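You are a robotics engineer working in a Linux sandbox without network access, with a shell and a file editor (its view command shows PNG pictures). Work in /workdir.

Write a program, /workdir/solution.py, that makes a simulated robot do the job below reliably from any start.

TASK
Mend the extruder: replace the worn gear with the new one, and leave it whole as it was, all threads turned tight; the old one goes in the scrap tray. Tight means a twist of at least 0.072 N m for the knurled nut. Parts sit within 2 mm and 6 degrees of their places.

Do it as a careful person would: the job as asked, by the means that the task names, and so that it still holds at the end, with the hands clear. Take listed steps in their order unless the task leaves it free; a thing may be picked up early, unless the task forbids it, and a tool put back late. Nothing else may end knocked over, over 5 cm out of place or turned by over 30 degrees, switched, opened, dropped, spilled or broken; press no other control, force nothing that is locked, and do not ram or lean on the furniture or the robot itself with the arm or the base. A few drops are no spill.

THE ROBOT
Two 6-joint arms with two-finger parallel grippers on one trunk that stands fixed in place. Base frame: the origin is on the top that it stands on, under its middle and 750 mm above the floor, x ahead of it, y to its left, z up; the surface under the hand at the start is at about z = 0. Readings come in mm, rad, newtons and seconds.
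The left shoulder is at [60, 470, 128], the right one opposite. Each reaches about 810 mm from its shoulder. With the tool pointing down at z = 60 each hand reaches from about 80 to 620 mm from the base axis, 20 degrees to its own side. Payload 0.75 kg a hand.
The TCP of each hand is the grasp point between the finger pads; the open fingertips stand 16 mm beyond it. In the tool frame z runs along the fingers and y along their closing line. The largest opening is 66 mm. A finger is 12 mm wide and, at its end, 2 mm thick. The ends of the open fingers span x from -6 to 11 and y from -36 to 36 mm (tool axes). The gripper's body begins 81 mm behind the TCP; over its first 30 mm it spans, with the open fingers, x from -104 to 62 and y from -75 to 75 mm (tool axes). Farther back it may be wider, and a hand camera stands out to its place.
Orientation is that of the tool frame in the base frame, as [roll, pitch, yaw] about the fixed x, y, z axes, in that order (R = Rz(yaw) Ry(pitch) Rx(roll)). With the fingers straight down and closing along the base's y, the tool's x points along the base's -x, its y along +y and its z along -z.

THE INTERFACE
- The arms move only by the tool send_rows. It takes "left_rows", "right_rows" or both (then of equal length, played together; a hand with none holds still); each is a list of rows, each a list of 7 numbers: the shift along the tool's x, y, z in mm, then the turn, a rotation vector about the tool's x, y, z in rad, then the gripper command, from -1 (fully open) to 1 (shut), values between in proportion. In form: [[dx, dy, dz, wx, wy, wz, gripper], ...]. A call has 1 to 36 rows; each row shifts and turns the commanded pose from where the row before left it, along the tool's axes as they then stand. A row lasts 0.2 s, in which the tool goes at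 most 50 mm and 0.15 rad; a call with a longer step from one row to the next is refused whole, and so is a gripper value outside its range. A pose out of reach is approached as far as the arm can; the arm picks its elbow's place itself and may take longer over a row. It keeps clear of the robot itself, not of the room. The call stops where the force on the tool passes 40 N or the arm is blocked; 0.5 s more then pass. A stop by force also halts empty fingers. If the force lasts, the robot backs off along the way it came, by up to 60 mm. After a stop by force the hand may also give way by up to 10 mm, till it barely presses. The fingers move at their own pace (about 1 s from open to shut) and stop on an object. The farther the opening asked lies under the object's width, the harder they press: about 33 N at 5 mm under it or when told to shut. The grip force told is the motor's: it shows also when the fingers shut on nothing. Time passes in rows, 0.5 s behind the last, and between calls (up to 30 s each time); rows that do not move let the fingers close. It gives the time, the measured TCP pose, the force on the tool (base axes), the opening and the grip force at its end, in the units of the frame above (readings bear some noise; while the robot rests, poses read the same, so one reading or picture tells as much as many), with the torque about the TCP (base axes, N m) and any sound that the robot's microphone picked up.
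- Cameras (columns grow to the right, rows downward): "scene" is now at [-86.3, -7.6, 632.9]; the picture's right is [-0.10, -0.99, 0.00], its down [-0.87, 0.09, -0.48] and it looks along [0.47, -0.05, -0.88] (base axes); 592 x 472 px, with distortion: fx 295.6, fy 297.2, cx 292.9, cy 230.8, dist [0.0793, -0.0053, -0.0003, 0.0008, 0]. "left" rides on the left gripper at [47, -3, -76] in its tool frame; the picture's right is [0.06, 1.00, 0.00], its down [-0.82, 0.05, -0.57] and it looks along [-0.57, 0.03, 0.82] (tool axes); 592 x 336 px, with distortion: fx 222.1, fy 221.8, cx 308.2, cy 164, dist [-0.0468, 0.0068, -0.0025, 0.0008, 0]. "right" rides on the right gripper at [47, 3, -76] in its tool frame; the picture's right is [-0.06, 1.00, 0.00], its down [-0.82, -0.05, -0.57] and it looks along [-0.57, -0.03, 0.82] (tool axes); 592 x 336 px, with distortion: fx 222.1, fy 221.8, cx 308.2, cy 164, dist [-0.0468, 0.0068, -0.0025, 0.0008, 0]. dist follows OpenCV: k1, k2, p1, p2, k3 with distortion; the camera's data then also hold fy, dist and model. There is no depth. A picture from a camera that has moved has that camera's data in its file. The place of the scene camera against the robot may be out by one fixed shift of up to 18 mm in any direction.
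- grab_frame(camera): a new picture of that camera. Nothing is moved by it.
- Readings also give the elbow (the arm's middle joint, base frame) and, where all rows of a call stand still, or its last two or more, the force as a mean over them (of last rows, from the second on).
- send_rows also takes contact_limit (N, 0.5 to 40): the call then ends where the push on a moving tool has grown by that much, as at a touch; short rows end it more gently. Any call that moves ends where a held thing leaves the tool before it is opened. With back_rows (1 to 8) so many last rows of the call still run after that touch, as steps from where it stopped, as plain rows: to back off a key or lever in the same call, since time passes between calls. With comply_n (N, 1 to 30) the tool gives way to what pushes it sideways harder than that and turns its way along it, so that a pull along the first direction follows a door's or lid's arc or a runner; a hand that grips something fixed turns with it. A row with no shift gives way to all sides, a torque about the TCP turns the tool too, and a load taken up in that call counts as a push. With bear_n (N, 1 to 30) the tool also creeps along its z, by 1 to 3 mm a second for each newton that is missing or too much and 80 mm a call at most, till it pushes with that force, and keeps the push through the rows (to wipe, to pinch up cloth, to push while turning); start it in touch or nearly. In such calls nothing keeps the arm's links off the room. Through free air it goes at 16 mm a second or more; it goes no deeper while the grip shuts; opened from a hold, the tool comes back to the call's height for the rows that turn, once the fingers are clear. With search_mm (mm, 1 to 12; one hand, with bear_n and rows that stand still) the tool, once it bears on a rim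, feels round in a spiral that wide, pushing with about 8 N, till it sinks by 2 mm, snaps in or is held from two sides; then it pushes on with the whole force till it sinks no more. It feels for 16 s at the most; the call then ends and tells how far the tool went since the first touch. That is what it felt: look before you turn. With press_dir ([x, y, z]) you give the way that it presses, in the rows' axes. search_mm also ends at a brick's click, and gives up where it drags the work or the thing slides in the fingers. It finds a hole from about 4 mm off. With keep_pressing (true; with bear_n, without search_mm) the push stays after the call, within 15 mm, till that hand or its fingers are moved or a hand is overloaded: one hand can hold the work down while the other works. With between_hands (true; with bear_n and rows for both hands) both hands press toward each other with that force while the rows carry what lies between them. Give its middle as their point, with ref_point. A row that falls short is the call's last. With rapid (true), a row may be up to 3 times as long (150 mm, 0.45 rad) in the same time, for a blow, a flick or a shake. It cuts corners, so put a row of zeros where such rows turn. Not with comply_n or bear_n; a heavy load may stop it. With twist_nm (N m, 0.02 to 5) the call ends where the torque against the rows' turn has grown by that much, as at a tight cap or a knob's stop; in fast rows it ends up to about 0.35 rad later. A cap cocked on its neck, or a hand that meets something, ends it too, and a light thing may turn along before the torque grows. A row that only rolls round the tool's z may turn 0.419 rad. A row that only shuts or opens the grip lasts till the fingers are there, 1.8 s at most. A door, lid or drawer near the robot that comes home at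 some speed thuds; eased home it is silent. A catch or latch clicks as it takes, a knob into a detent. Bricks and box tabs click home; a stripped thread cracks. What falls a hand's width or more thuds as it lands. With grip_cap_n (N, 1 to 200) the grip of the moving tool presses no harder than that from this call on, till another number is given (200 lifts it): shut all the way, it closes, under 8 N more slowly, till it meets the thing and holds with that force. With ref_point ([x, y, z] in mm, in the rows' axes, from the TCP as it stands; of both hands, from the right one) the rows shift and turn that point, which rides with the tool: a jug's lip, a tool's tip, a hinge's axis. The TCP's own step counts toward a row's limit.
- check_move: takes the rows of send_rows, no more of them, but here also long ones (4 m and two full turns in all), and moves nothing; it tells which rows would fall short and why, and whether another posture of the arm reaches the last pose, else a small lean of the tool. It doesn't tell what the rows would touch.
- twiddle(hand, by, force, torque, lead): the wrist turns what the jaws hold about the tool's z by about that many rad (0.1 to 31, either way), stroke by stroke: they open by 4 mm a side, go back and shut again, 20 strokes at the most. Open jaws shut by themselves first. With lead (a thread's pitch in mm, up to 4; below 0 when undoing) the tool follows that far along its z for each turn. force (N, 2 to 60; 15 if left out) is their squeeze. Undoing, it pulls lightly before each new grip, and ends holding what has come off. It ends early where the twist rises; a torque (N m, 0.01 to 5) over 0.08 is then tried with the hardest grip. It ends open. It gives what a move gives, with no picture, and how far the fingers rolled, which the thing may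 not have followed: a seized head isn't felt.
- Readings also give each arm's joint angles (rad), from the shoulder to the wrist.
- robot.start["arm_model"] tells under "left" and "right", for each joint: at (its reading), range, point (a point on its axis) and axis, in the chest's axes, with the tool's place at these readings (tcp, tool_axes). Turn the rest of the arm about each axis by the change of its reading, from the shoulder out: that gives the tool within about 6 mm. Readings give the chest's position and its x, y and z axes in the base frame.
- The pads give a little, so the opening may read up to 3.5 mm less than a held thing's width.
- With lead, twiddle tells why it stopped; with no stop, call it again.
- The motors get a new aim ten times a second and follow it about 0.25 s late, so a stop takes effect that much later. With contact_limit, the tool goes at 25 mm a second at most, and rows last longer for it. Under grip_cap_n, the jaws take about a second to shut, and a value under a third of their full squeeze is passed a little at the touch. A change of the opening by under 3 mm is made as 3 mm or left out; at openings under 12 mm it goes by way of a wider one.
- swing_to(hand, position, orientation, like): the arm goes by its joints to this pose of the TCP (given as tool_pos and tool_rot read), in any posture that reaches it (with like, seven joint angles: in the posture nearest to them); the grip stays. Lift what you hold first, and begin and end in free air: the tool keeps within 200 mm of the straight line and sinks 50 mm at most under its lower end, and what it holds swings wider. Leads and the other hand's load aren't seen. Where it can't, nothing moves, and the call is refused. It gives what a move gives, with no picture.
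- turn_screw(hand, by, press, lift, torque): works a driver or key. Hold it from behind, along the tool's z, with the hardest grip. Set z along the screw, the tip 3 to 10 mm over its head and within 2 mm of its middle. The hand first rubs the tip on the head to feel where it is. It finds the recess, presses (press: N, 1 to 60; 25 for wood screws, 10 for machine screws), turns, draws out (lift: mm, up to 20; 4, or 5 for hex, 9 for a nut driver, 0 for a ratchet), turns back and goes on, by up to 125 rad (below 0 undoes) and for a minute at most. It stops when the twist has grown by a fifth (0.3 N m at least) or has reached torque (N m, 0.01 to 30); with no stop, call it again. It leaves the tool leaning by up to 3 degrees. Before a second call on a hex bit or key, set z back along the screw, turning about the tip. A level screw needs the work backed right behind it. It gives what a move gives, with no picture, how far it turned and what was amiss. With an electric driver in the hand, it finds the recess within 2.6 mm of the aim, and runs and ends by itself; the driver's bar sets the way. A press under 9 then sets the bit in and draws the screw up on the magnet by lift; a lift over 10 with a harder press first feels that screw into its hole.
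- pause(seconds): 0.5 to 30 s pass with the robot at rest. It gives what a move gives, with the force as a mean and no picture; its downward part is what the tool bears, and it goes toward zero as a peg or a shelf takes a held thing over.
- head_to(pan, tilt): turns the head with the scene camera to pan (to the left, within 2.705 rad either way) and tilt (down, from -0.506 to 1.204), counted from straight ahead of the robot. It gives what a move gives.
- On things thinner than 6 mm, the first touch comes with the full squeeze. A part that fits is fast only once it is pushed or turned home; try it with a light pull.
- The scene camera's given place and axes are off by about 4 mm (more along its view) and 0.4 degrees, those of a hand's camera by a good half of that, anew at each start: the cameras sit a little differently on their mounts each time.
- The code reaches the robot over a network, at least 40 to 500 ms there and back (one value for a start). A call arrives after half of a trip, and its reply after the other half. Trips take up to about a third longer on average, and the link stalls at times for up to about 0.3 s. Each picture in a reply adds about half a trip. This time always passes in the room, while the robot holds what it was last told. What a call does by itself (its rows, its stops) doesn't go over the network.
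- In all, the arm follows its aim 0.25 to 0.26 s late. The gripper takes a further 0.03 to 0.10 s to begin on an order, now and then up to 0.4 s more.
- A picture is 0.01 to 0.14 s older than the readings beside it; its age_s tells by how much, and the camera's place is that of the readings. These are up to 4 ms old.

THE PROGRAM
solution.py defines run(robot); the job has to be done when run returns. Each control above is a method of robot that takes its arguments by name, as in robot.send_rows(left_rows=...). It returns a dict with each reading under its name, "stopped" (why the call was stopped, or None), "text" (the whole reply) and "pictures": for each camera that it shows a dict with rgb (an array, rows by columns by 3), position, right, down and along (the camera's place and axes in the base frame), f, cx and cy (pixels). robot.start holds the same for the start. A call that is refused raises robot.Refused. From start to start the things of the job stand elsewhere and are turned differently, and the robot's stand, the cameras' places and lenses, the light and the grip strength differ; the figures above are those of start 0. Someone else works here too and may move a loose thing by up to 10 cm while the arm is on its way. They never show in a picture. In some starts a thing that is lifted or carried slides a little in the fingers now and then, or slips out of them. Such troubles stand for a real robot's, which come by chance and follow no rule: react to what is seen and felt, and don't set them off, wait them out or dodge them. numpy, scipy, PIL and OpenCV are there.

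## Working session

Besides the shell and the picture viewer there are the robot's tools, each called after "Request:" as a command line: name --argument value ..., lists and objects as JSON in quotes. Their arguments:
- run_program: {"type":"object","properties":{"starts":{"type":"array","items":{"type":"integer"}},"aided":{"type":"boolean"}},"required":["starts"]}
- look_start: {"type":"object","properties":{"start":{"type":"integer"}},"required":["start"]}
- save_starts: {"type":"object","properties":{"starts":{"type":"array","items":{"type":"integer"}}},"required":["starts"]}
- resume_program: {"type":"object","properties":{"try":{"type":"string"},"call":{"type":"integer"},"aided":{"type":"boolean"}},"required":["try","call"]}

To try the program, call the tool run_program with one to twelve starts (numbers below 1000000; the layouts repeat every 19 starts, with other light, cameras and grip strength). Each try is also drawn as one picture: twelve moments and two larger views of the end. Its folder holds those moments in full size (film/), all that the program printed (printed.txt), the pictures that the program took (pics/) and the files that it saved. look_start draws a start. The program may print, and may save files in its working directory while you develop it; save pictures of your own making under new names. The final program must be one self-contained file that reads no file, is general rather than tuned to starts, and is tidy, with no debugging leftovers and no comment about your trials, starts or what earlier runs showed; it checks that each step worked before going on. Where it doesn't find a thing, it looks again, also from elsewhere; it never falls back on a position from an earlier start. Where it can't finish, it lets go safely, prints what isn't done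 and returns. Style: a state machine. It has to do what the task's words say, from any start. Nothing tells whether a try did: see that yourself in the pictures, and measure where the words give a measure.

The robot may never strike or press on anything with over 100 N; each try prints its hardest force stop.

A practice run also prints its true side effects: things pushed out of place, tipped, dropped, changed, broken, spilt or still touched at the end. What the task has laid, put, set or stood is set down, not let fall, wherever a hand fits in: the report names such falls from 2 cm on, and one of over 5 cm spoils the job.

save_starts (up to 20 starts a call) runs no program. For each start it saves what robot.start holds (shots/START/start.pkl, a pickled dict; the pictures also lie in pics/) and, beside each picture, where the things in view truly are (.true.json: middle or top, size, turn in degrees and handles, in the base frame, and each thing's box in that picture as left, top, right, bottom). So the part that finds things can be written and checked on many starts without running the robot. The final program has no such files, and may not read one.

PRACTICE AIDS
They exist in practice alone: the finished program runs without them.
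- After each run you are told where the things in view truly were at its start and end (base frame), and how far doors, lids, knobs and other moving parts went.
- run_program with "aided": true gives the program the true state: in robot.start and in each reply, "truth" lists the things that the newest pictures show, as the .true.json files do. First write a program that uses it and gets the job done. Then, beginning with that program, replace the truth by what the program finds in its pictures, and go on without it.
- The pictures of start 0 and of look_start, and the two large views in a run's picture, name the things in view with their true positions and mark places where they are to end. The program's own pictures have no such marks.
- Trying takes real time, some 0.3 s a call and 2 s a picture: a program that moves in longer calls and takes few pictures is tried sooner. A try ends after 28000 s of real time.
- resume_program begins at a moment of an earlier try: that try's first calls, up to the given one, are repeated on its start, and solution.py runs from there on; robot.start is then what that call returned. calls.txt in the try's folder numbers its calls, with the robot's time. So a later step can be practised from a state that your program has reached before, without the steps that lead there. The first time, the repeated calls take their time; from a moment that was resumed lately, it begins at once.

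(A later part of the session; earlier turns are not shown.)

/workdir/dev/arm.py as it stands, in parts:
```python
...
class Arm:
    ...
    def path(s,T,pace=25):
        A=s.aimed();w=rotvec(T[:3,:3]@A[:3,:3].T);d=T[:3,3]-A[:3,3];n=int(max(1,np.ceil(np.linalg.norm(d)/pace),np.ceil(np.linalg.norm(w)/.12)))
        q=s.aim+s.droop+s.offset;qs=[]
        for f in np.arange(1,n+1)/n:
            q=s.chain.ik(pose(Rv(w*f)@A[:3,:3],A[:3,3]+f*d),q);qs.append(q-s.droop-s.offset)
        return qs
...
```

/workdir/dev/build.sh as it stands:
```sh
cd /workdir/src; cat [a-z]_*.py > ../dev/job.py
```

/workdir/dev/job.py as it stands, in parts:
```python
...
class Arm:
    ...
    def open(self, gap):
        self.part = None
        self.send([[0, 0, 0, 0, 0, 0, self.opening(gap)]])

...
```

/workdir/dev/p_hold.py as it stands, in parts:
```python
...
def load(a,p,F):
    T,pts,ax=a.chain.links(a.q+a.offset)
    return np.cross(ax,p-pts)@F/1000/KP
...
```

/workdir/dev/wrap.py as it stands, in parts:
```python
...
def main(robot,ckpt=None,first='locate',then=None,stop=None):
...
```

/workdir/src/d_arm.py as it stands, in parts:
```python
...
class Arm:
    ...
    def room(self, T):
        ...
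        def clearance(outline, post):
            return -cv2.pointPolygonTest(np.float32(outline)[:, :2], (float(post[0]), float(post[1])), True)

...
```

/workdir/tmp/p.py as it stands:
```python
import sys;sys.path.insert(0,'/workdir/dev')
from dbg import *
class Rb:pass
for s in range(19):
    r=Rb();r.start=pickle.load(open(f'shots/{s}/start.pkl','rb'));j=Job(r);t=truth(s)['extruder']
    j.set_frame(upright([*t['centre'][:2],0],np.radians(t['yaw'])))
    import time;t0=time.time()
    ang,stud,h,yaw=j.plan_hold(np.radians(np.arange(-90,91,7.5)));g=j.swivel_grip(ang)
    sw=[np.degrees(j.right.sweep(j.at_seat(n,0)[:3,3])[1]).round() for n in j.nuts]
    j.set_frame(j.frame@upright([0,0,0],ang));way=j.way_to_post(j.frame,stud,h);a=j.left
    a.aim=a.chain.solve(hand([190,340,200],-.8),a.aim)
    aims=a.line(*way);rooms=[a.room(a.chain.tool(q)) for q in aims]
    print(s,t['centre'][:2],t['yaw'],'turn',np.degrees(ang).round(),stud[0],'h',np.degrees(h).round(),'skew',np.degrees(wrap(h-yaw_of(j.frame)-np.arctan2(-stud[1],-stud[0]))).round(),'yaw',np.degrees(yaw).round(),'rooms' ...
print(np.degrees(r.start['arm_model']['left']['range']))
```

```bash
cd /workdir; sed -i 's/cv2.pointPolygonTest(np.float32(outline)\[:, :2\], /cv2.pointPolygonTest(np.float32(outline)[:, :2].copy(), /' src/d_arm.py; sh dev/build.sh; OMP_NUM_THREADS=1 python tmp/p.py
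```

```text
0 [163.0, -225.0] -91.0 turn -45.0 -15.5 h -93.0 skew -2.0 yaw 45.0 rooms 32 57 q [  76.   42.   83.  131.   21. -139.] step 0.61 J3min 70.0 [np.float64(317.0), np.float64(317.0)]
1 [201.0, -206.0] -53.0 turn -60.0 -15.5 h -67.0 skew 1.0 yaw 45.0 rooms 24 62 q [  83.   40.   87. -134.   22.  142.] step 0.61 J3min 74.0 [np.float64(317.0), np.float64(317.0)]
2 [178.0, -190.0] -140.0 turn 0.0 -15.5 h -91.0 skew 4.0 yaw 45.0 rooms 32 36 q [  74.   37.   93.  138.   25. -147.] step 0.65 J3min 80.0 [np.float64(317.0), np.float64(317.0)]
3 [251.0, -205.0] -88.0 turn 0.0 -15.5 h -57.0 skew -14.0 yaw 33.0 rooms 25 14 q [  82.   43.   80. -115.   26.  126.] step 0.43 J3min 66.0 [np.float64(158.0), np.float64(317.0)]
4 [48.0, -234.0] -87.0 turn -68.0 -15.5 h -114.0 skew -5.0 yaw 45.0 rooms 16 54 q [  81.   45.   77.  103.   32. -118.] step 0.32 J3min 62.0 [np.float64(317.0), np.float64(317.0)]
5 [210.0, -201.0] -134.0 turn 0.0 -15.5 h -89.0 skew -0.0 yaw 45.0 rooms 17 58 q [  72.   39.   88.  135.   23. -143.] step 0.62 J3min 75.0 [np.float64(317.0), np.float64(317.0)]
6 [95.0, -159.0] -140.0 turn -22.0 -15.5 h -116.0 skew 2.0 yaw 45.0 rooms 32 53 q [  73.   36.   95.  107.   42. -130.] step 0.26 J3min 81.0 [np.float64(317.0), np.float64(317.0)]
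7 [146.0, -182.0] -36.0 turn 60.0 15.5 h -112.0 skew -1.0 yaw -147.0 rooms 25 28 q [  70.   40.   87.  103.   40. -124.] step 0.26 J3min 74.0 [np.float64(317.0), np.float64(317.0)]
8 [197.0, -156.0] -123.0 turn 0.0 -15.5 h -90.0 skew -12.0 yaw 45.0 rooms 31 67 q [  72.   33.  101.  143.   28. -153.] step 0.67 J3min 81.0 [np.float64(317.0), np.float64(317.0)]
9 [83.0, -139.0] -95.0 turn -68.0 -15.5 h -123.0 skew -5.0 yaw 45.0 rooms 26 47 q [  72.   35.   96.  100.   48. -128.] step 0.21 J3min 81.0 [np.float64(317.0), np.float64(144.0)]
10 [201.0, -214.0] -81.0 turn -30.0 -15.5 h -67.0 skew -1.0 yaw 45.0 rooms 21 62 q [  84.   41.   84. -132.   21.  140.] step 0.6 J3min 71.0 [np.float64(317.0), np.float64(317.0)]
11 [149.0, -182.0] -64.0 turn -68.0 -15.5 h -94.0 skew -8.0 yaw 45.0 rooms 31 51 q [  77.   35.   97.  141.   26. -150.] step 0.67 J3min 81.0 [np.float64(317.0), np.float64(317.0)]
12 [213.0, -246.0] -101.0 turn 0.0 -15.5 h -67.0 skew -11.0 yaw 45.0 rooms 24 52 q [  83.   47.   73. -119.   18.  126.] step 0.64 J3min 57.0 [np.float64(317.0), np.float64(317.0)]
13 [73.0, -197.0] -86.0 turn -75.0 -15.5 h -118.0 skew -2.0 yaw 45.0 rooms 27 64 q [  76.   41.   84.  102.   40. -122.] step 0.26 J3min 71.0 [np.float64(317.0), np.float64(317.0)]
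14 [160.0, -192.0] -142.0 turn 0.0 -15.5 h -93.0 skew 4.0 yaw 57.0 rooms 32 72 q [  76.   37.   93.  138.   25. -147.] step 0.65 J3min 81.0 [np.float64(317.0), np.float64(317.0)]
15 [235.0, -186.0] -93.0 turn 0.0 -15.5 h -64.0 skew -16.0 yaw 45.0 rooms 31 24 q [  81.   38.   90. -136.   23.  145.] step 0.63 J3min 77.0 [np.float64(158.0), np.float64(317.0)]
16 [190.0, -201.0] -139.0 turn 0.0 -15.5 h -91.0 skew 3.0 yaw 45.0 rooms 32 57 q [  74.   39.   89.  136.   23. -144.] step 0.63 J3min 76.0 [np.float64(317.0), np.float64(317.0)]
17 [129.0, -244.0] -142.0 turn 0.0 -15.5 h -96.0 skew 1.0 yaw 57.0 rooms 32 54 q [  79.   44.   78.  126.   19. -133.] step 0.63 J3min 64.0 [np.float64(317.0), np.float64(317.0)]
18 [130.0, -176.0] -102.0 turn -38.0 -15.5 h -95.0 skew -1.0 yaw 57.0 rooms 24 52 q [  78.   34.   99.  142.   27. -151.] step 0.67 J3min 81.0 [np.float64(317.0), np.float64(317.0)]
[[-175.  175.]
 [-104.   70.]
 [   0.    0.]
 [   2.  178.]
 [-175.  175.]
 [-105.  126.]
 [-175.  175.]]
```

```bash
cd /workdir; cat > solution.py <<'E'
import sys;sys.path.insert(0,'/workdir/dev')
import wrap as W
def run(robot): W.main(robot)
E
```

```text
(no output)
```

Request:
run_program --starts '[19,21,26]' --aided true

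```text
start 19: the program ran to its end; ended at 566 s after 386 calls; force stops 0; side effects: none; picture: runs/024_start19/film.png
truly, at the start (base frame, mm): extruder middle [163.0, -225.0, 46.0], turned -91.0 degrees; extruder cover middle [163.0, -225.0, 77.0], turned -91.0 degrees; new gear middle [226.0, 12.0, 13.0], turned -88.0 degrees; knurled nut middle [147.0, -209.0, 89.0], turned -91.0 degrees; knurled nut middle [178.0, -240.0, 89.0], turned -91.0 degrees; scrap top [205.0, 134.0, 4.0], turned -99.0 degrees; cell charger test button middle [330.0, 390.0, 25.0], slid to -0.0 (shut 0.0, open 3.0); cell charger middle [400.0, 390.0, 17.0], turned -90.0 degrees; leaflet middle [376.0, -265.0, 169.0], turned -90.0 degrees; rough bracket middle [220.0, 470.0, 21.0], turned -90.0 degrees; bench power supply volts dial middle [399.0, 222.0, 75.0], turned to 0.0 degrees (shut 0.0, open 180.0); pasted board middle [225.0, 350.0, 6.0], turned -86.0 degrees; bench power supply power switch middle [403.0, 240.0, 28.0], turned to -7.0 degrees (shut -7.0, open 7.0); soldering iron middle [325.0, -490.0, 39.0], turned -90.0 degrees; soldering iron cord middle [306.0, -428.0, 6.0]; battery cell middle [220.0, 275.0, 9.0], turned 0.0 degrees
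truly, at the end (base frame, mm): extruder middle [163.0, -229.0, 46.0], turned -127.0 degrees; extruder cover middle [40.0, -261.0, 5.0], turned -75.0 degrees; new gear middle [163.0, -229.0, 65.0], turned -156.0 degrees; knurled nut middle [123.0, -103.0, 7.0], turned -166.0 degrees; knurled nut middle [41.0, -189.0, 7.0], turned -97.0 degrees; worn gear middle [205.0, 134.0, 13.0], turned 45.0 degrees; scrap top [205.0, 134.0, 4.0], turned -99.0 degrees; pasted board middle [225.0, 350.0, 6.0], turned -86.0 degrees; battery cell middle [220.0, 275.0, 9.0], turned 0.0 degrees; leaflet middle [376.0, -265.0, 169.0], turned -90.0 degrees; battery cell middle [210.0, 240.0, 9.0], turned 0.0 degrees; spares tray middle [228.0, -43.0, 5.0], turned -88.0 degrees; rough bracket middle [220.0, 470.0, 21.0], turned -90.0 degrees; reflow hot plate start button middle [252.0, 525.0, 28.0], slid to -0.0 (shut 0.0, open 3.0); test fan middle [319.0, 190.0, 42.0], turned to 0.0 degrees (shut 0.0, open 360.0); soldering iron cord middle [306.0, -428.0, 6.0]
truly, parts that move: cell charger test button slides from 0 (shut) to 3 (open) mm: -0 at the start, -0 to -0 on the way, -0 at the end; bench power supply volts dial turns from 0 (shut) to 180 (open) degrees: 0 at the start, 0 to 0 on the way, 0 at the end; bench power supply power switch turns from -7 (shut) to 7 (open) degrees: -7 at the start, -7 to -7 on the way, -7 at the end; test fan turns from 0 (shut) to 360 (open) degrees: 0 at the start, 0 to 0 on the way, 0 at the end; bench power supply output button slides from 0 (shut) to 3 (open) mm: -0 at the start, -0 to -0 on the way, -0 at the end; insert press knob slides from 0 (shut) to 75 (open) mm: -0 at the start, -0 to -0 on the way, -0 at the end; heat insert press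 power switch turns from -7 (shut) to 7 (open) degrees: -7 at the start, -7 to -7 on the way, -7 at the end; reflow hot plate start button slides from 0 (shut) to 3 (open) mm: -0 at the start, -0 to -0 on the way, -0 at the end

start 21: the program ran to its end; ended at 584 s after 394 calls; force stops 0; side effects: none; picture: runs/024_start21/film.png
truly, at the start (base frame, mm): extruder middle [178.0, -190.0, 46.0], turned -140.0 degrees; extruder cover middle [178.0, -190.0, 77.0], turned -140.0 degrees; new gear middle [188.0, 47.0, 13.0], turned -83.0 degrees; knurled nut middle [180.0, -168.0, 89.0], turned -140.0 degrees; knurled nut middle [177.0, -211.0, 89.0], turned -140.0 degrees; scrap top [207.0, 167.0, 4.0], turned -89.0 degrees; soldering iron middle [325.0, -440.0, 39.0], turned -90.0 degrees; cell charger test button middle [330.0, 440.0, 25.0], slid to -0.0 (shut 0.0, open 3.0); soldering station power switch middle [457.0, -422.0, 68.0], turned to -7.0 degrees (shut -7.0, open 7.0); cell charger middle [400.0, 440.0, 17.0], turned -90.0 degrees; bench power supply volts dial middle [399.0, 272.0, 75.0], turned to 0.0 degrees (shut 0.0, open 180.0); iron rest middle [300.0, -440.0, 24.0], turned -90.0 degrees; tip cleaner middle [440.0, -550.0, 20.0], turned -90.0 degrees; leaflet middle [376.0, -215.0, 169.0], turned -90.0 degrees; soldering iron cord middle [306.0, -378.0, 6.0]; reflow hot plate start button middle [252.0, 575.0, 28.0], slid to -0.0 (shut 0.0, open 3.0)
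truly, at the end (base frame, mm): extruder middle [178.0, -190.0, 46.0], turned -140.0 degrees; extruder cover middle [29.0, -268.0, 5.0], turned -135.0 degrees; new gear middle [178.0, -191.0, 65.0], turned -70.0 degrees; knurled nut middle [62.0, -132.0, 7.0], turned -131.0 degrees; knurled nut middle [54.0, -211.0, 7.0], turned -114.0 degrees; worn gear middle [211.0, 166.0, 13.0], turned 121.0 degrees; scrap top [207.0, 167.0, 4.0], turned -89.0 degrees; battery cell middle [220.0, 325.0, 9.0], turned 0.0 degrees; leaflet middle [376.0, -215.0, 169.0], turned -90.0 degrees; battery cell middle [210.0, 290.0, 9.0], turned 0.0 degrees; pasted board middle [225.0, 400.0, 6.0], turned -86.0 degrees; spares tray middle [195.0, -8.0, 5.0], turned -83.0 degrees; test fan middle [319.0, 240.0, 42.0], turned to 0.0 degrees (shut 0.0, open 360.0); cell charger test button middle [330.0, 440.0, 25.0], slid to -0.0 (shut 0.0, open 3.0); bench power supply volts dial middle [399.0, 272.0, 75.0], turned to 0.0 degrees (shut 0.0, open 180.0); soldering iron cord middle [306.0, -378.0, 6.0]
truly, parts that move: cell charger test button slides from 0 (shut) to 3 (open) mm: -0 at the start, -0 to -0 on the way, -0 at the end; soldering station power switch turns from -7 (shut) to 7 (open) degrees: -7 at the start, -7 to -7 on the way, -7 at the end; bench power supply volts dial turns from 0 (shut) to 180 (open) degrees: 0 at the start, 0 to 0 on the way, 0 at the end; reflow hot plate start button slides from 0 (shut) to 3 (open) mm: -0 at the start, -0 to -0 on the way, -0 at the end; bench power supply power switch turns from -7 (shut) to 7 (open) degrees: -7 at the start, -7 to -7 on the way, -7 at the end; test fan turns from 0 (shut) to 360 (open) degrees: 0 at the start, 0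 to 0 on the way, 0 at the end; bench power supply output button slides from 0 (shut) to 3 (open) mm: -0 at the start, -0 to -0 on the way, -0 at the end; insert press knob slides from 0 (shut) to 75 (open) mm: -0 at the start, -0 to -0 on the way, -0 at the end

start 26: the program ran to its end; ended at 431 s after 278 calls; force stops 0; side effects: ex motor is still touched; ex gear worn is still touched; picture: runs/024_start26/film.png
truly, at the start (base frame, mm): extruder middle [146.0, -182.0, 46.0], turned -36.0 degrees; extruder cover middle [146.0, -182.0, 77.0], turned -36.0 degrees; new gear middle [210.0, 41.0, 13.0], turned -102.0 degrees; knurled nut middle [124.0, -185.0, 89.0], turned -36.0 degrees; knurled nut middle [168.0, -178.0, 89.0], turned -36.0 degrees; scrap top [223.0, 176.0, 4.0], turned -85.0 degrees; leaflet middle [376.0, -215.0, 169.0], turned -90.0 degrees; cell charger test button middle [330.0, 440.0, 25.0], slid to -0.0 (shut 0.0, open 3.0); soldering iron middle [325.0, -440.0, 39.0], turned -90.0 degrees; cell charger middle [400.0, 440.0, 17.0], turned -90.0 degrees; soldering iron cord middle [306.0, -378.0, 6.0]; bench power supply volts dial middle [399.0, 272.0, 75.0], turned to 0.0 degrees (shut 0.0, open 180.0); iron rest middle [300.0, -440.0, 24.0], turned -90.0 degrees; bench power supply power switch middle [403.0, 290.0, 28.0], turned to -7.0 degrees (shut -7.0, open 7.0); reflow hot plate start button middle [252.0, 575.0, 28.0], slid to -0.0 (shut 0.0, open 3.0); rough bracket middle [220.0, 520.0, 21.0], turned -90.0 degrees
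truly, at the end (base frame, mm): extruder middle [145.0, -183.0, 46.0], turned 31.0 degrees; extruder cover middle [54.0, -273.0, 5.0], turned 45.0 degrees; new gear middle [210.0, 41.0, 13.0], turned -102.0 degrees; knurled nut middle [182.0, -303.0, 7.0], turned 67.0 degrees; knurled nut middle [21.0, -210.0, 7.0], turned -18.0 degrees; worn gear middle [145.0, -182.0, 64.0], turned 30.0 degrees; scrap top [223.0, 176.0, 4.0], turned -85.0 degrees; spares tray middle [199.0, -13.0, 5.0], turned -102.0 degrees; leaflet middle [376.0, -215.0, 169.0], turned -90.0 degrees; soldering iron cord middle [306.0, -378.0, 6.0]; soldering iron middle [325.0, -440.0, 39.0], turned -90.0 degrees; iron rest middle [300.0, -440.0, 24.0], turned -90.0 degrees; scrap tray middle [223.0, 176.0, 10.0], turned -85.0 degrees; insert press knob middle [416.0, 30.0, 230.0], slid to -0.0 (shut 0.0, open 75.0); bench power supply output button middle [405.0, 198.0, 85.0], slid to -0.0 (shut 0.0, open 3.0); battery cell middle [210.0, 290.0, 9.0], turned 0.0 degrees
truly, parts that move: cell charger test button slides from 0 (shut) to 3 (open) mm: -0 at the start, -0 to -0 on the way, -0 at the end; bench power supply volts dial turns from 0 (shut) to 180 (open) degrees: 0 at the start, 0 to 0 on the way, 0 at the end; bench power supply power switch turns from -7 (shut) to 7 (open) degrees: -7 at the start, -7 to -7 on the way, -7 at the end; reflow hot plate start button slides from 0 (shut) to 3 (open) mm: -0 at the start, -0 to -0 on the way, -0 at the end; test fan turns from 0 (shut) to 360 (open) degrees: 0 at the start, 0 to 0 on the way, 0 at the end; bench power supply output button slides from 0 (shut) to 3 (open) mm: -0 at the start, -0 to -0 on the way, -0 at the end; insert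 press knob slides from 0 (shut) to 75 (open) mm: -0 at the start, -0 to -0 on the way, -0 at the end
```

```bash
cd /workdir; ls runs | tail -3
```

```text
024_start19
024_start21
024_start26
```

```bash
cd /workdir
grep -v "find v\|settle\| roll" runs/024_start19/say.txt | cut -c1-260 | head -80
```

```text
[0 0s] STATE locate []
[5 8s] STATE measure [('extruder', [163.0, -225.0, 46.0], -91.0, 0), ('extruder cover', [163.0, -225.0, 77.0], -91.0, 0), ('new gear', [226.0, 12.0, 13.0], -88.0, 0), ('knurled nut', [147.0, -209.0, 89.0], -91.0, 0), ('knurled nut', [178.0, -240.0, 89.0], -91.
[29 41s]  offsets [ 2.55  0.63  0.13 -5.11 -2.31  5.76] eye [ 49.29   4.14 -77.13] T [ 166.76 -228.25   -0.84] -90.3
[29 41s] STATE measure_tray [('extruder', [163.0, -225.0, 46.0], -91.0, 0), ('extruder cover', [163.0, -225.0, 77.0], -91.0, 0), ('new gear', [226.0, 12.0, 13.0], -88.0, 0), ('knurled nut', [147.0, -209.0, 89.0], -91.0, 0), ('knurled nut', [178.0, -240.0, 89.0
[55 78s]  offsets [ 0.55 -0.08 -0.26  0.79 -1.    2.69] eye [ 46.41  -3.97 -79.43] T [203.41 128.6   -0.18] 81.7
[56 82s] STATE take_off_nut [('extruder', [163.0, -225.0, 46.0], -91.0, 0), ('extruder cover', [163.0, -225.0, 77.0], -91.0, 0), ('new gear', [226.0, 12.0, 13.0], -88.0, 0), ('knurled nut', [147.0, -209.0, 89.0], -91.0, 0), ('knurled nut', [178.0, -240.0, 89.0
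[57 82s]  place [  44.   -194.     -0.84]
[116 185s]  shut 16.1
[117 186s]  bear 0 moved [ 0.  -0.1  0. ] F [-0.6  0.  -0.3]
[121 190s]  glide 6 True lag [ 0.19 -0.22 -0.03] z 110.8 Fz [-1.8, -1.4, -2.2, -1.8]
[122 191s]  glide 1.1 True lag [-0.18 -0.32 -0.21] z 111.7 Fz [-1.8]
[126 196s]  hold v25 0.84 [ 1.07  0.29 16.59] [-0.15 -2.49  0.  ]
[129 200s]  glide -22 False lag [ 0.53 -0.11  0.37] z 20.1 Fz [11.1]
[130 201s]  bear 0 moved [0.09 0.   0.01] F [-0.8 -1.   0.1]
[132 203s] STATE take_off_nut [('extruder', [165.0, -228.0, 46.0], -96.0, 0), ('extruder cover', [165.0, -228.0, 77.0], -96.0, 0), ('new gear', [226.0, 12.0, 13.0], -88.0, 0), ('knurled nut', [152.0, -211.0, 89.0], -96.0, 0), ('knurled nut', [41.0, -189.0, 7.0
[133 203s]  place [ 124.   -106.     -0.84]
[188 306s]  shut 16.1
[189 306s]  bear 0 moved [-0.21  0.03  0.05] F [ 0.3  1.1 -0.4]
[193 310s]  glide 6 True lag [-0.27 -0.89 -0.21] z 109.3 Fz [-2.5, -1.5, -2.5, -2.3]
[194 311s]  glide 2.3 True lag [-0.4  -1.08 -0.41] z 111.4 Fz [-2.8]
[198 319s]  hold v33 1.0 [-0.67  0.23 18.2 ] [0.03 0.03 0.  ]
[205 327s]  glide -22 False lag [-0.29  0.3   1.94] z 17.3 Fz [1.4, 1.1, 2.4, 8.3]
[206 328s]  bear 0 moved [0.25 0.28 0.06] F [-0.1  1.2 -0.4]
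[208 330s] STATE take_off_nut [('extruder', [164.0, -229.0, 46.0], -94.0, 0), ('extruder cover', [164.0, -229.0, 77.0], -94.0, 0), ('new gear', [226.0, 12.0, 13.0], -88.0, 0), ('knurled nut', [123.0, -103.0, 7.0], -166.0, 0), ('knurled nut', [41.0, -189.0, 7.0
[208 330s] STATE take_off_cover [('extruder', [164.0, -229.0, 46.0], -94.0, 0), ('extruder cover', [164.0, -229.0, 77.0], -94.0, 0), ('new gear', [226.0, 12.0, 13.0], -88.0, 0), ('knurled nut', [123.0, -103.0, 7.0], -166.0, 0), ('knurled nut', [41.0, -189.0, 7
[209 330s]  place [  44.   -266.     -0.84]
[209 330s]  plan -37.5 [-15.5 -15.5] [-93.03  45.  ]
[217 342s]  shut 41.2
[218 343s]  bear 0 moved [-0.1  0.1 -0. ] F [-0.1  1.2 -0.6]
[220 347s]  bear 0 moved [-0.09 -0.01 -0.01] F [ 0.4 -0.4 -0.6]
[224 351s]  glide 6 True lag [-0.09  0.02  0.08] z 97.5 Fz [-3.6, -4.1, -2.5, -2.5]
[229 356s]  glide 13.6 True lag [-0.45 -0.33  0.69] z 111.7 Fz [-2.1, -3.2, -3.4, -2.6, -1.9]
[233 362s]  hold v35 0.75 [ 1.35  0.31 18.13] [-2.01 -2.17 90.2 ]
[238 368s]  glide -22 False lag [ 0.01 -0.12  0.92] z 18.1 Fz [1.6, 1.6, 13.2]
[239 369s]  bear 0 moved [ 0.04 -0.29  0.09] F [-0.4 -1.1  0.1]
[241 371s] STATE take_off_gear [('extruder', [163.0, -229.0, 46.0], -128.0, 0), ('extruder cover', [40.0, -261.0, 5.0], -75.0, 0), ('new gear', [226.0, 12.0, 13.0], -88.0, 0), ('knurled nut', [41.0, -189.0, 7.0], -97.0, 0)]
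[246 380s]  place [140.   -10.    -0.84]
[246 380s]  plan 0.0 [-15.5 -15.5] [-93.33  45.  ]
[261 401s]  shut 7.6
[262 403s]  bear 12 moved [-0.65  0.61  0.43] F [ 0.  -3.4 10.7]
[273 419s]  shut 16.8
[274 420s]  bear 0 moved [-0.1  0.1 -0. ] F [ 0.2  0.7 -1.4]
[275 421s]  glide 1 True lag [-0.04  0.38  0.86] z 80.7 Fz [-2.3]
[276 422s]  glide 1 True lag [0.   0.56 0.83] z 81.7 Fz [-2.2]
[277 423s]  glide 1 True lag [0.03 0.27 0.95] z 82.8 Fz [-2.4]
[278 424s]  bear 0 moved [-0.    0.04  0.23] F [-0.4  1.2 -1.3]
[282 427s]  glide 6 True lag [-0.02  0.19 -1.04] z 87.8 Fz [-2.2, -3.3, -3.0, -2.7]
[290 436s]  glide 21.1 True lag [ 0.16  0.17 -0.35] z 109.5 Fz [-3.4, -2.6, -2.3, -3.2, -3.3, -2.3, -2.1, -2.3]
[292 439s]  bear 0 moved [-0.89 -0.09  0.25] F [ 0.5 -0.4 -4.3]
[299 454s]  hold v39 0.64 [ 3.87  0.18 24.42] [0.22 0.55 0.  ]
[304 460s]  glide -22 False lag [-0.24 -0.12  1.91] z 25.5 Fz [1.1, 4.0, 8.3]
[305 461s]  bear 0 moved [ 0.43 -0.36  0.13] F [-0.5 -0.8 -1.2]
[307 463s] STATE scrap_gear [('extruder', [163.0, -229.0, 46.0], -127.0, 0), ('extruder cover', [40.0, -261.0, 5.0], -75.0, 0), ('new gear', [226.0, 12.0, 13.0], -88.0, 0), ('knurled nut', [123.0, -103.0, 7.0], -166.0, 0), ('knurled nut', [41.0, -189.0, 7.0], 
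[321 483s]  shut 16.8
[322 484s]  bear 0 moved [-0.    0.4  -0.02] F [-0.5  0.6  0.2]
[326 491s]  hold v41 0.95 [ 2.51  0.04 24.71] [0.06 0.31 0.  ]
[332 498s]  glide -22 False lag [1.42 1.31 2.07] z 28.6 Fz [0.3, 0.7, 1.2, 8.5]
[333 499s]  bear 0 moved [-0.09  0.9   0.28] F [ 0.  -0.5 -0.6]
[336 507s] STATE fit_gear [('extruder', [163.0, -229.0, 46.0], -127.0, 0), ('extruder cover', [40.0, -261.0, 5.0], -75.0, 0), ('new gear', [226.0, 12.0, 13.0], -88.0, 0), ('knurled nut', [123.0, -103.0, 7.0], -166.0, 0), ('knurled nut', [41.0, -189.0, 7.0], -9
[349 525s]  shut 16.6
[350 526s]  bear 0 moved [ 0.01 -0.2   0.  ] F [0.7 2.4 0.8]
[354 532s]  hold v43 0.71 [ 1.49  0.11 24.18] [-0.19 -2.43  0.  ]
[358 536s]  hold v44 0.72 [ 1.68  0.13 23.8 ] [-0.2  -2.59  0.  ]
[369 547s]  glide -7 True lag [0.08 0.73 0.  ] z 99.4 Fz [0.8, 1.6, 2.0, 2.6, 1.9, 0.5, 1.8]
[382 561s]  glide -28.0 False lag [0.21 0.56 3.38] z 78.5 Fz [2.0, 1.5, 1.4, 2.8, 6.0, 1.1, 4.8, 3.0, 3.1, 2.6, 1.4, 5.8, 11.7]
[383 562s]  bear 0 moved [-0.1   0.06  0.24] F [ 1.  -1.4  0. ]
[386 566s] STATE press_gear [('extruder', [163.0, -229.0, 46.0], -127.0, 0), ('extruder cover', [40.0, -261.0, 5.0], -75.0, 0), ('new gear', [163.0, -229.0, 65.0], -156.0, 0), ('knurled nut', [123.0, -103.0, 7.0], -166.0, 0), ('knurled nut', [41.0, -189.0, 7.0
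```

```bash
cd /workdir; sed -n '/STATE take_off_gear/,$p' runs/024_start26/say.txt | cut -c1-230
```

```text
[236 374s] STATE take_off_gear [('extruder', [146.0, -178.0, 46.0], 27.0, 0), ('extruder cover', [54.0, -273.0, 5.0], 45.0, 0), ('new gear', [210.0, 41.0, 13.0], -102.0, 0), ('knurled nut', [182.0, -303.0, 7.0], 67.0, 0), ('knurle
[239 380s]  find v36 0.91 at [ 152.24 -178.91    0.36] 26.8 moved [0.38 3.93 0.56]
[241 383s]  place [196.   -10.     3.79]
[241 383s]  plan 0.0 [15.5 15.5] [-105.02 -147.  ]
[246 391s]  find v37 0.83 at [ 150.94 -181.49    0.92] 27.5 moved [-2.07 -1.45  0.54]
[248 395s]  settle 2 [2.26 0.85 1.62] [-0.41  0.29  0.34]
[250 397s]  settle 2 [ 0.85 -0.06  1.83] [-0.16 -0.2   0.14]
[251 398s]  settle 1 [-0.25  0.48 -2.28] [-0.01 -0.19 -0.16]
[252 400s]  shut 7.6
[253 401s]  bear 12 moved [-1.21  1.8   0.27] F [-0.2 -5.8 12.5]
[257 411s]  find v38 0.79 at [ 151.61 -183.53    0.83] 29.6 moved [-1.24 -4.3   1.03]
[260 414s]  settle 3 [-1.01 -0.6   0.2 ] [ 0.19 -0.   -0.03]
[262 416s]  settle 2 [ 0.54  0.14 -0.82] [0.29 0.16 0.46]
[263 418s]  shut 16.7
[264 419s]  bear 0 moved [ 0. -0.  0.] F [ 0.4  1.6 -0.9]
[265 420s]  glide 1 True lag [-0.11  0.   -1.  ] z 79.6 Fz [-5.4]
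[266 420s]  glide 1 True lag [-0.11  0.   -2.  ] z 79.6 Fz [-9.1]
[267 421s]  glide 1 True lag [-0.11  0.   -2.9 ] z 79.7 Fz [-13.6]
[268 422s]  glide 1 True lag [-0.11  0.   -3.8 ] z 79.8 Fz [-14.2]
[269 423s]  glide 1 True lag [-0.21  0.   -4.41] z 80.2 Fz [-15.1]
[270 424s]  glide 1 True lag [-0.22 -0.1  -5.21] z 80.4 Fz [-14.9]
[271 425s]  glide 1 True lag [-0.22 -0.3  -5.83] z 80.8 Fz [-14.4]
[272 426s]  glide 1 True lag [-0.32 -0.4  -6.53] z 81.1 Fz [-15.5]
[273 426s]  glide 1 True lag [-0.53 -0.7  -6.64] z 82.0 Fz [-20.2]
[274 427s]  glide 1 True lag [-0.53 -0.7  -7.44] z 82.2 Fz [-19.3]
[275 428s]  glide 1 True lag [-0.63 -0.9  -7.96] z 82.6 Fz [-19.9]
[276 429s]  bear 0 moved [ 0.1 -0.1  0.2] F [ 0.   1.2 -1.4]
[277 430s]  glide 6 False lag [ 0.01 -0.1  -1.3 ] z 82.8 Fz [-9.7]
[278 431s]  bear 0 moved [ 0.1 -0.  -0. ] F [ 0.8  2.  -2.8]
[278 431s] Traceback (most recent call last):
  File "/workdir/dev/wrap.py", line 62, in main
    state=j.step(state) if hasattr(j,'step') else state()
                                                  ~~~~~^^
  File "/workdir/dev/job.py", line 1175, in take_off_gear
    raise Trouble('the worn gear does not come off')
job.Trouble: the worn gear does not come off
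```

```bash
cd /workdir; sed -n '/STATE take_off_gear/,/STATE scrap/p' runs/024_start21/say.txt | grep "glide\|bear 12\|hold" | cut -c1-200; sed -n '/STATE fit_gear/,$p' runs/024_start21/say.txt | cut -c1-200; cat > tmp/c.py <<'E'
import sys,pickle,numpy as np
C=pickle.load(open(f'/workdir/runs/{sys.argv[1]}/calls.pkl','rb'))
for n,k,kw,r in C:
    if int(sys.argv[2])<=n<=int(sys.argv[3]) and 'time' in r:
        print(n,round(r['time']),*[r[x] for x in sys.argv[4:]])
E
python tmp/c.py 024_start26 252 278 left_tool_pos left_contact_force left_finger_gap right_tool_pos right_contact_force right_finger_gap right_finger_force; python tmp/c.py 024_start19 272 277 right_tool_pos right_contact_force right_finger_gap right_finger_force; python tmp/c.py 024_start19 273 275 text
```

```text
[266 412s]  bear 12 moved [-0.77  0.37 -0.14] F [ 1.3 -6.  11.9]
[280 431s]  glide 1 True lag [-0.1  0.  -1. ] z 80.1 Fz [-13.8]
[281 432s]  glide 1 True lag [-0.21  0.   -1.9 ] z 80.2 Fz [-14.7]
[282 433s]  glide 1 True lag [-0.39  0.   -2.7 ] z 80.4 Fz [-15.8]
[283 434s]  glide 1 True lag [-0.72  0.2  -3.52] z 80.6 Fz [-17.3]
[284 435s]  glide 1 True lag [-1.11  0.1  -4.23] z 80.9 Fz [-18.8]
[285 436s]  glide 1 True lag [-1.23  0.01 -5.05] z 81.1 Fz [-18.1]
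[286 437s]  glide 1 True lag [-1.42 -0.29 -5.87] z 81.3 Fz [-19.8]
[287 438s]  glide 1 True lag [-1.54 -0.39 -6.59] z 81.5 Fz [-19.6]
[288 439s]  glide 1 True lag [-1.67 -0.29 -0.85] z 88.3 Fz [-3.6]
[293 444s]  glide 6 True lag [-0.04  0.1   0.14] z 94.4 Fz [-2.6, -2.6, -2.6, -2.2]
[299 450s]  glide 15.7 True lag [-0.61 -0.61 -0.56] z 109.4 Fz [-3.0, -2.8, -3.0, -2.9, -3.1, -2.2]
[308 468s]  hold v39 1.0 [-0.32 -0.02 29.71] [-0.17 -4.81  0.01]
[315 476s]  glide -22 False lag [ 1.37 -0.09  0.04] z 29.8 Fz [0.9, 1.7, 1.4, 5.4, 7.3]
[345 525s] STATE fit_gear [('extruder', [178.0, -190.0, 46.0], -140.0, 0), ('extruder cover', [29.0, -268.0, 5.0], -135.0, 0), ('new gear', [188.0, 47.0, 13.0], -83.0, 0), ('knurled nut', [62.0, -132.
[350 532s]  find v42 1.0 at [194.52  49.48   3.48] 1.1 moved [-0.5  -5.22 -0.52]
[353 537s]  settle 2 [ 0.51 -1.37  0.61] [-0.32 -0.12 -0.4 ]
[354 538s]  settle 1 [ 0.65 -0.26 -1.53] [ 0.09 -0.22 -0.21]
[355 539s]  shut 16.7
[356 540s]  bear 0 moved [-0.28  0.3  -0.09] F [1.1 3.2 1. ]
[360 546s]  hold v43 0.78 [ 0.61  0.07 21.94] [ 0.29 -1.71 -0.  ]
[360 546s]  find v43 0.95 at [ 184.69 -187.85    0.76] -139.8 moved [ 0.07 -1.09  0.63]
[362 549s]  settle 2 [1.06 0.27 1.36] [ 0.19 -0.26 -0.16]
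[365 551s]  hold v44 0.79 [ 0.44  0.07 22.35] [ 0.29 -1.86 -0.  ]
[365 551s]  find v44 0.88 at [ 184.6  -188.05    0.65] -139.8 moved [-0.11 -0.2   0.53]
[370 557s]  settle 5 [ 0.15  0.33 -0.11] [ 0.05 -0.01  0.  ]
[377 563s]  glide -7 True lag [0.3  0.22 0.43] z 99.4 Fz [1.4, 1.1, 1.6, 1.3, 2.4, 2.7, 1.4]
[390 578s]  glide -28.4 False lag [0.93 0.53 3.08] z 77.4 Fz [1.0, 0.4, 1.3, 1.7, 1.5, 1.8, 1.3, 1.1, 2.2, 1.1, 1.1, 2.8, 9.7]
[391 580s]  bear 0 moved [-0.11  0.1   0.2 ] F [-0.3 -0.2 -1.1]
[394 584s] STATE press_gear [('extruder', [178.0, -190.0, 46.0], -140.0, 0), ('extruder cover', [29.0, -268.0, 5.0], -135.0, 0), ('new gear', [178.0, -191.0, 65.0], -70.0, 0), ('knurled nut', [62.0, -
252 400 [152.2, -148.9, 67.7] [-0.9, 9.3, 2.4] 7.6 [183.1, -338.5, 200.4] [0.2, 0.6, 0.3] 58.1 0.0
253 401 [151.2, -147.1, 68.2] [-0.2, -5.8, 12.5] 7.6 [183.1, -338.5, 200.4] [0.5, 1.4, 1.2] 58.1 0.0
254 402 [151.2, -147.2, 68.2] [-0.4, -6.6, 12.2] 7.6 [183.2, -338.0, 200.4] [0.6, 1.5, 0.2] 30.4 0.1
255 409 [151.3, -147.4, 68.1] [-0.6, -6.1, 11.9] 7.6 [145.3, -182.0, 126.8] [-0.6, -0.6, 0.7] 30.4 0.0
256 411 [151.4, -147.4, 68.1] [-0.7, -6.4, 10.9] 7.6 [144.9, -182.5, 125.7] [0.1, 0.1, 1.4] 30.4 0.0
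258 412 [151.4, -147.4, 68.1] [-0.2, -5.8, 12.4] 7.6 [143.4, -188.1, 108.3] [0.2, -0.2, 1.2] 30.4 0.1
259 413 [151.4, -147.4, 68.1] [-0.6, -7.5, 10.9] 7.6 [145.1, -190.7, 107.3] [-0.5, 3.3, -0.2] 30.4 0.1
260 414 [151.4, -147.4, 68.1] [0.7, -6.3, 11.3] 7.6 [145.8, -190.4, 107.1] [-0.9, -2.6, -0.4] 30.4 0.1
261 416 [151.4, -147.5, 68.0] [0.4, -6.2, 11.8] 7.6 [146.5, -188.8, 79.8] [0.8, 0.7, 1.2] 30.4 0.1
262 416 [151.4, -147.5, 68.0] [0.4, -6.7, 11.3] 7.6 [147.3, -189.7, 79.1] [0.7, 2.1, 0.5] 30.4 0.1
263 418 [151.4, -147.5, 68.0] [-0.1, -7.2, 11.7] 7.6 [147.6, -190.0, 79.2] [-0.2, 3.5, -0.5] 16.7 32.0
264 419 [151.4, -147.5, 68.0] [0.5, -6.8, 11.9] 7.6 [147.6, -190.0, 79.2] [0.4, 1.6, -0.9] 16.7 32.0
265 420 [151.4, -147.5, 68.0] [-0.6, -4.3, 12.2] 7.6 [147.5, -190.0, 79.2] [1.1, 2.4, -5.4] 16.7 31.9
266 420 [151.4, -147.5, 68.0] [0.3, -4.8, 11.4] 7.6 [147.5, -190.0, 79.2] [0.5, 3.4, -9.1] 16.7 31.8
267 421 [151.4, -147.5, 68.1] [-0.2, -5.9, 12.1] 7.6 [147.5, -190.0, 79.3] [0.7, 2.5, -13.6] 16.7 32.6
268 422 [151.4, -147.5, 68.1] [-0.1, -5.7, 13.1] 7.6 [147.5, -190.0, 79.4] [2.0, 6.1, -14.2] 16.7 31.9
269 423 [151.4, -147.5, 68.1] [0.1, -6.4, 11.9] 7.6 [147.4, -190.0, 79.8] [2.1, 5.9, -15.1] 16.7 32.5
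270 424 [151.4, -147.5, 68.1] [-0.6, -6.4, 13.0] 7.6 [147.4, -190.1, 80.0] [2.0, 6.5, -14.9] 16.7 31.9
271 425 [151.4, -147.5, 68.1] [0.3, -6.5, 11.9] 7.6 [147.4, -190.3, 80.4] [2.0, 7.3, -14.4] 16.7 32.3
272 426 [151.4, -147.5, 68.1] [-0.3, -6.5, 12.0] 7.6 [147.3, -190.4, 80.7] [2.0, 7.3, -15.5] 16.7 31.8
273 426 [151.4, -147.5, 68.1] [-0.2, -7.0, 12.0] 7.6 [147.1, -190.7, 81.6] [1.1, 6.9, -20.2] 16.7 32.2
274 427 [151.4, -147.5, 68.1] [-0.8, -5.0, 11.8] 7.6 [147.1, -190.7, 81.8] [1.6, 6.2, -19.3] 16.7 31.9
275 428 [151.4, -147.5, 68.1] [-0.1, -5.6, 12.1] 7.6 [147.0, -190.9, 82.3] [0.8, 7.0, -19.9] 16.7 31.5
276 429 [151.4, -147.4, 68.0] [0.1, -6.4, 12.0] 7.6 [147.1, -191.0, 82.5] [0.0, 1.2, -1.4] 16.7 31.5
277 430 [151.4, -147.4, 68.0] [0.6, -5.2, 12.3] 7.6 [147.0, -191.0, 82.5] [0.3, 2.5, -9.7] 16.7 32.5
278 431 [151.4, -147.4, 68.0] [0.2, -6.3, 11.3] 7.6 [147.1, -191.0, 82.5] [0.8, 2.0, -2.8] 16.7 32.1
272 418 [160.5, -238.8, 83.0] [0.5, 1.2, 0.1] 30.4 0.1
273 419 [160.4, -239.2, 83.0] [1.7, 1.1, 2.0] 16.8 33.3
274 420 [160.3, -239.1, 83.0] [0.2, 0.7, -1.4] 16.8 33.3
275 421 [160.3, -238.8, 84.9] [-0.3, -1.2, -2.3] 16.8 33.3
276 422 [160.3, -238.6, 85.9] [-0.8, -1.1, -2.2] 16.8 33.2
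277 423 [160.3, -238.9, 87.0] [0.0, -0.8, -2.4] 16.8 33.1
273 419 time: 418.7
left_tool_pos: [162.4, -196.8, 70.2]
left_tool_rot: [2.932, 1.185, 1.293]
left_contact_force: [1.1, -5.3, 10.1]
left_mean force: [0.22, -4.57, 10.14]
left_moment: [-0.15, 0.37, -0.05]
left_finger_gap: 7.8
left_finger_force: 32.9
left_joint angles: [1.342, 0.735, 0.0, 1.428, 2.206, 0.326, -2.424]
left_elbow: [116.1, 231.2, 310.9]
right_tool_pos: [160.4, -239.2, 83.0]
right_tool_rot: [-3.06, -0.025, 1.728]
right_contact_force: [1.7, 1.1, 2.0]
right_mean force: [0.28, 0.41, 1.86]
right_moment: [-0.04, 0.0, 0.01]
right_finger_gap: 16.8
right_finger_force: 33.3
right_joint angles: [1.096, -0.202, 0.0, 2.304, 0.093, 1.068, 2.463]
right_elbow: [58.9, -472.0, 434.1]
right joints allow a turn about the tool's z of: [0.524, -5.411]
chest position: [-0.1, -0.0, 128.0]
chest axes: [[1.0, 0.0, 0.0001], [0.0, 1.0, -0.0001], [-0.0001, 0.0001, 1.0]]
head pan, tilt: [-0.045, 0.983]
274 420 time: 419.6
left_tool_pos: [162.4, -196.8, 70.2]
left_tool_rot: [2.932, 1.185, 1.293]
left_contact_force: [0.0, -3.3, 10.5]
left_moment: [-0.12, 0.4, -0.04]
left_finger_gap: 7.8
left_finger_force: 33.0
left_joint angles: [1.342, 0.735, 0.0, 1.428, 2.206, 0.326, -2.424]
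left_elbow: [116.1, 231.2, 310.9]
right_tool_pos: [160.3, -239.1, 83.0]
right_tool_rot: [-3.06, -0.025, 1.728]
right_contact_force: [0.2, 0.7, -1.4]
right_moment: [-0.02, 0.02, -0.01]
right_finger_gap: 16.8
right_finger_force: 33.3
right_joint angles: [1.096, -0.202, 0.0, 2.304, 0.093, 1.068, 2.463]
right_elbow: [58.9, -472.0, 434.1]
right joints allow a turn about the tool's z of: [0.524, -5.411]
chest position: [-0.1, -0.0, 128.0]
chest axes: [[1.0, 0.0, 0.0], [0.0, 1.0, -0.0001], [0.0, 0.0001, 1.0]]
head pan, tilt: [-0.045, 0.983]
275 421 time: 420.6
left_tool_pos: [162.4, -196.8, 70.2]
left_tool_rot: [2.932, 1.185, 1.293]
left_contact_force: [0.1, -4.5, 10.6]
left_moment: [-0.09, 0.35, -0.06]
left_finger_gap: 7.8
left_finger_force: 33.3
left_joint angles: [1.342, 0.735, 0.0, 1.428, 2.206, 0.326, -2.424]
left_elbow: [116.1, 231.2, 310.9]
right_tool_pos: [160.3, -238.8, 84.9]
right_tool_rot: [-3.058, -0.025, 1.728]
right_contact_force: [-0.3, -1.2, -2.3]
right_moment: [0.04, -0.06, -0.01]
right_finger_gap: 16.8
right_finger_force: 33.3
right_joint angles: [1.096, -0.204, 0.0, 2.299, 0.094, 1.077, 2.463]
right_elbow: [58.9, -472.0, 434.1]
right joints allow a turn about the tool's z of: [0.524, -5.411]
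chest position: [-0.1, -0.0, 128.0]
chest axes: [[1.0, 0.0, 0.0], [0.0, 1.0, -0.0001], [0.0, 0.0001, 1.0]]
head pan, tilt: [-0.045, 0.983]
heard: pop
```

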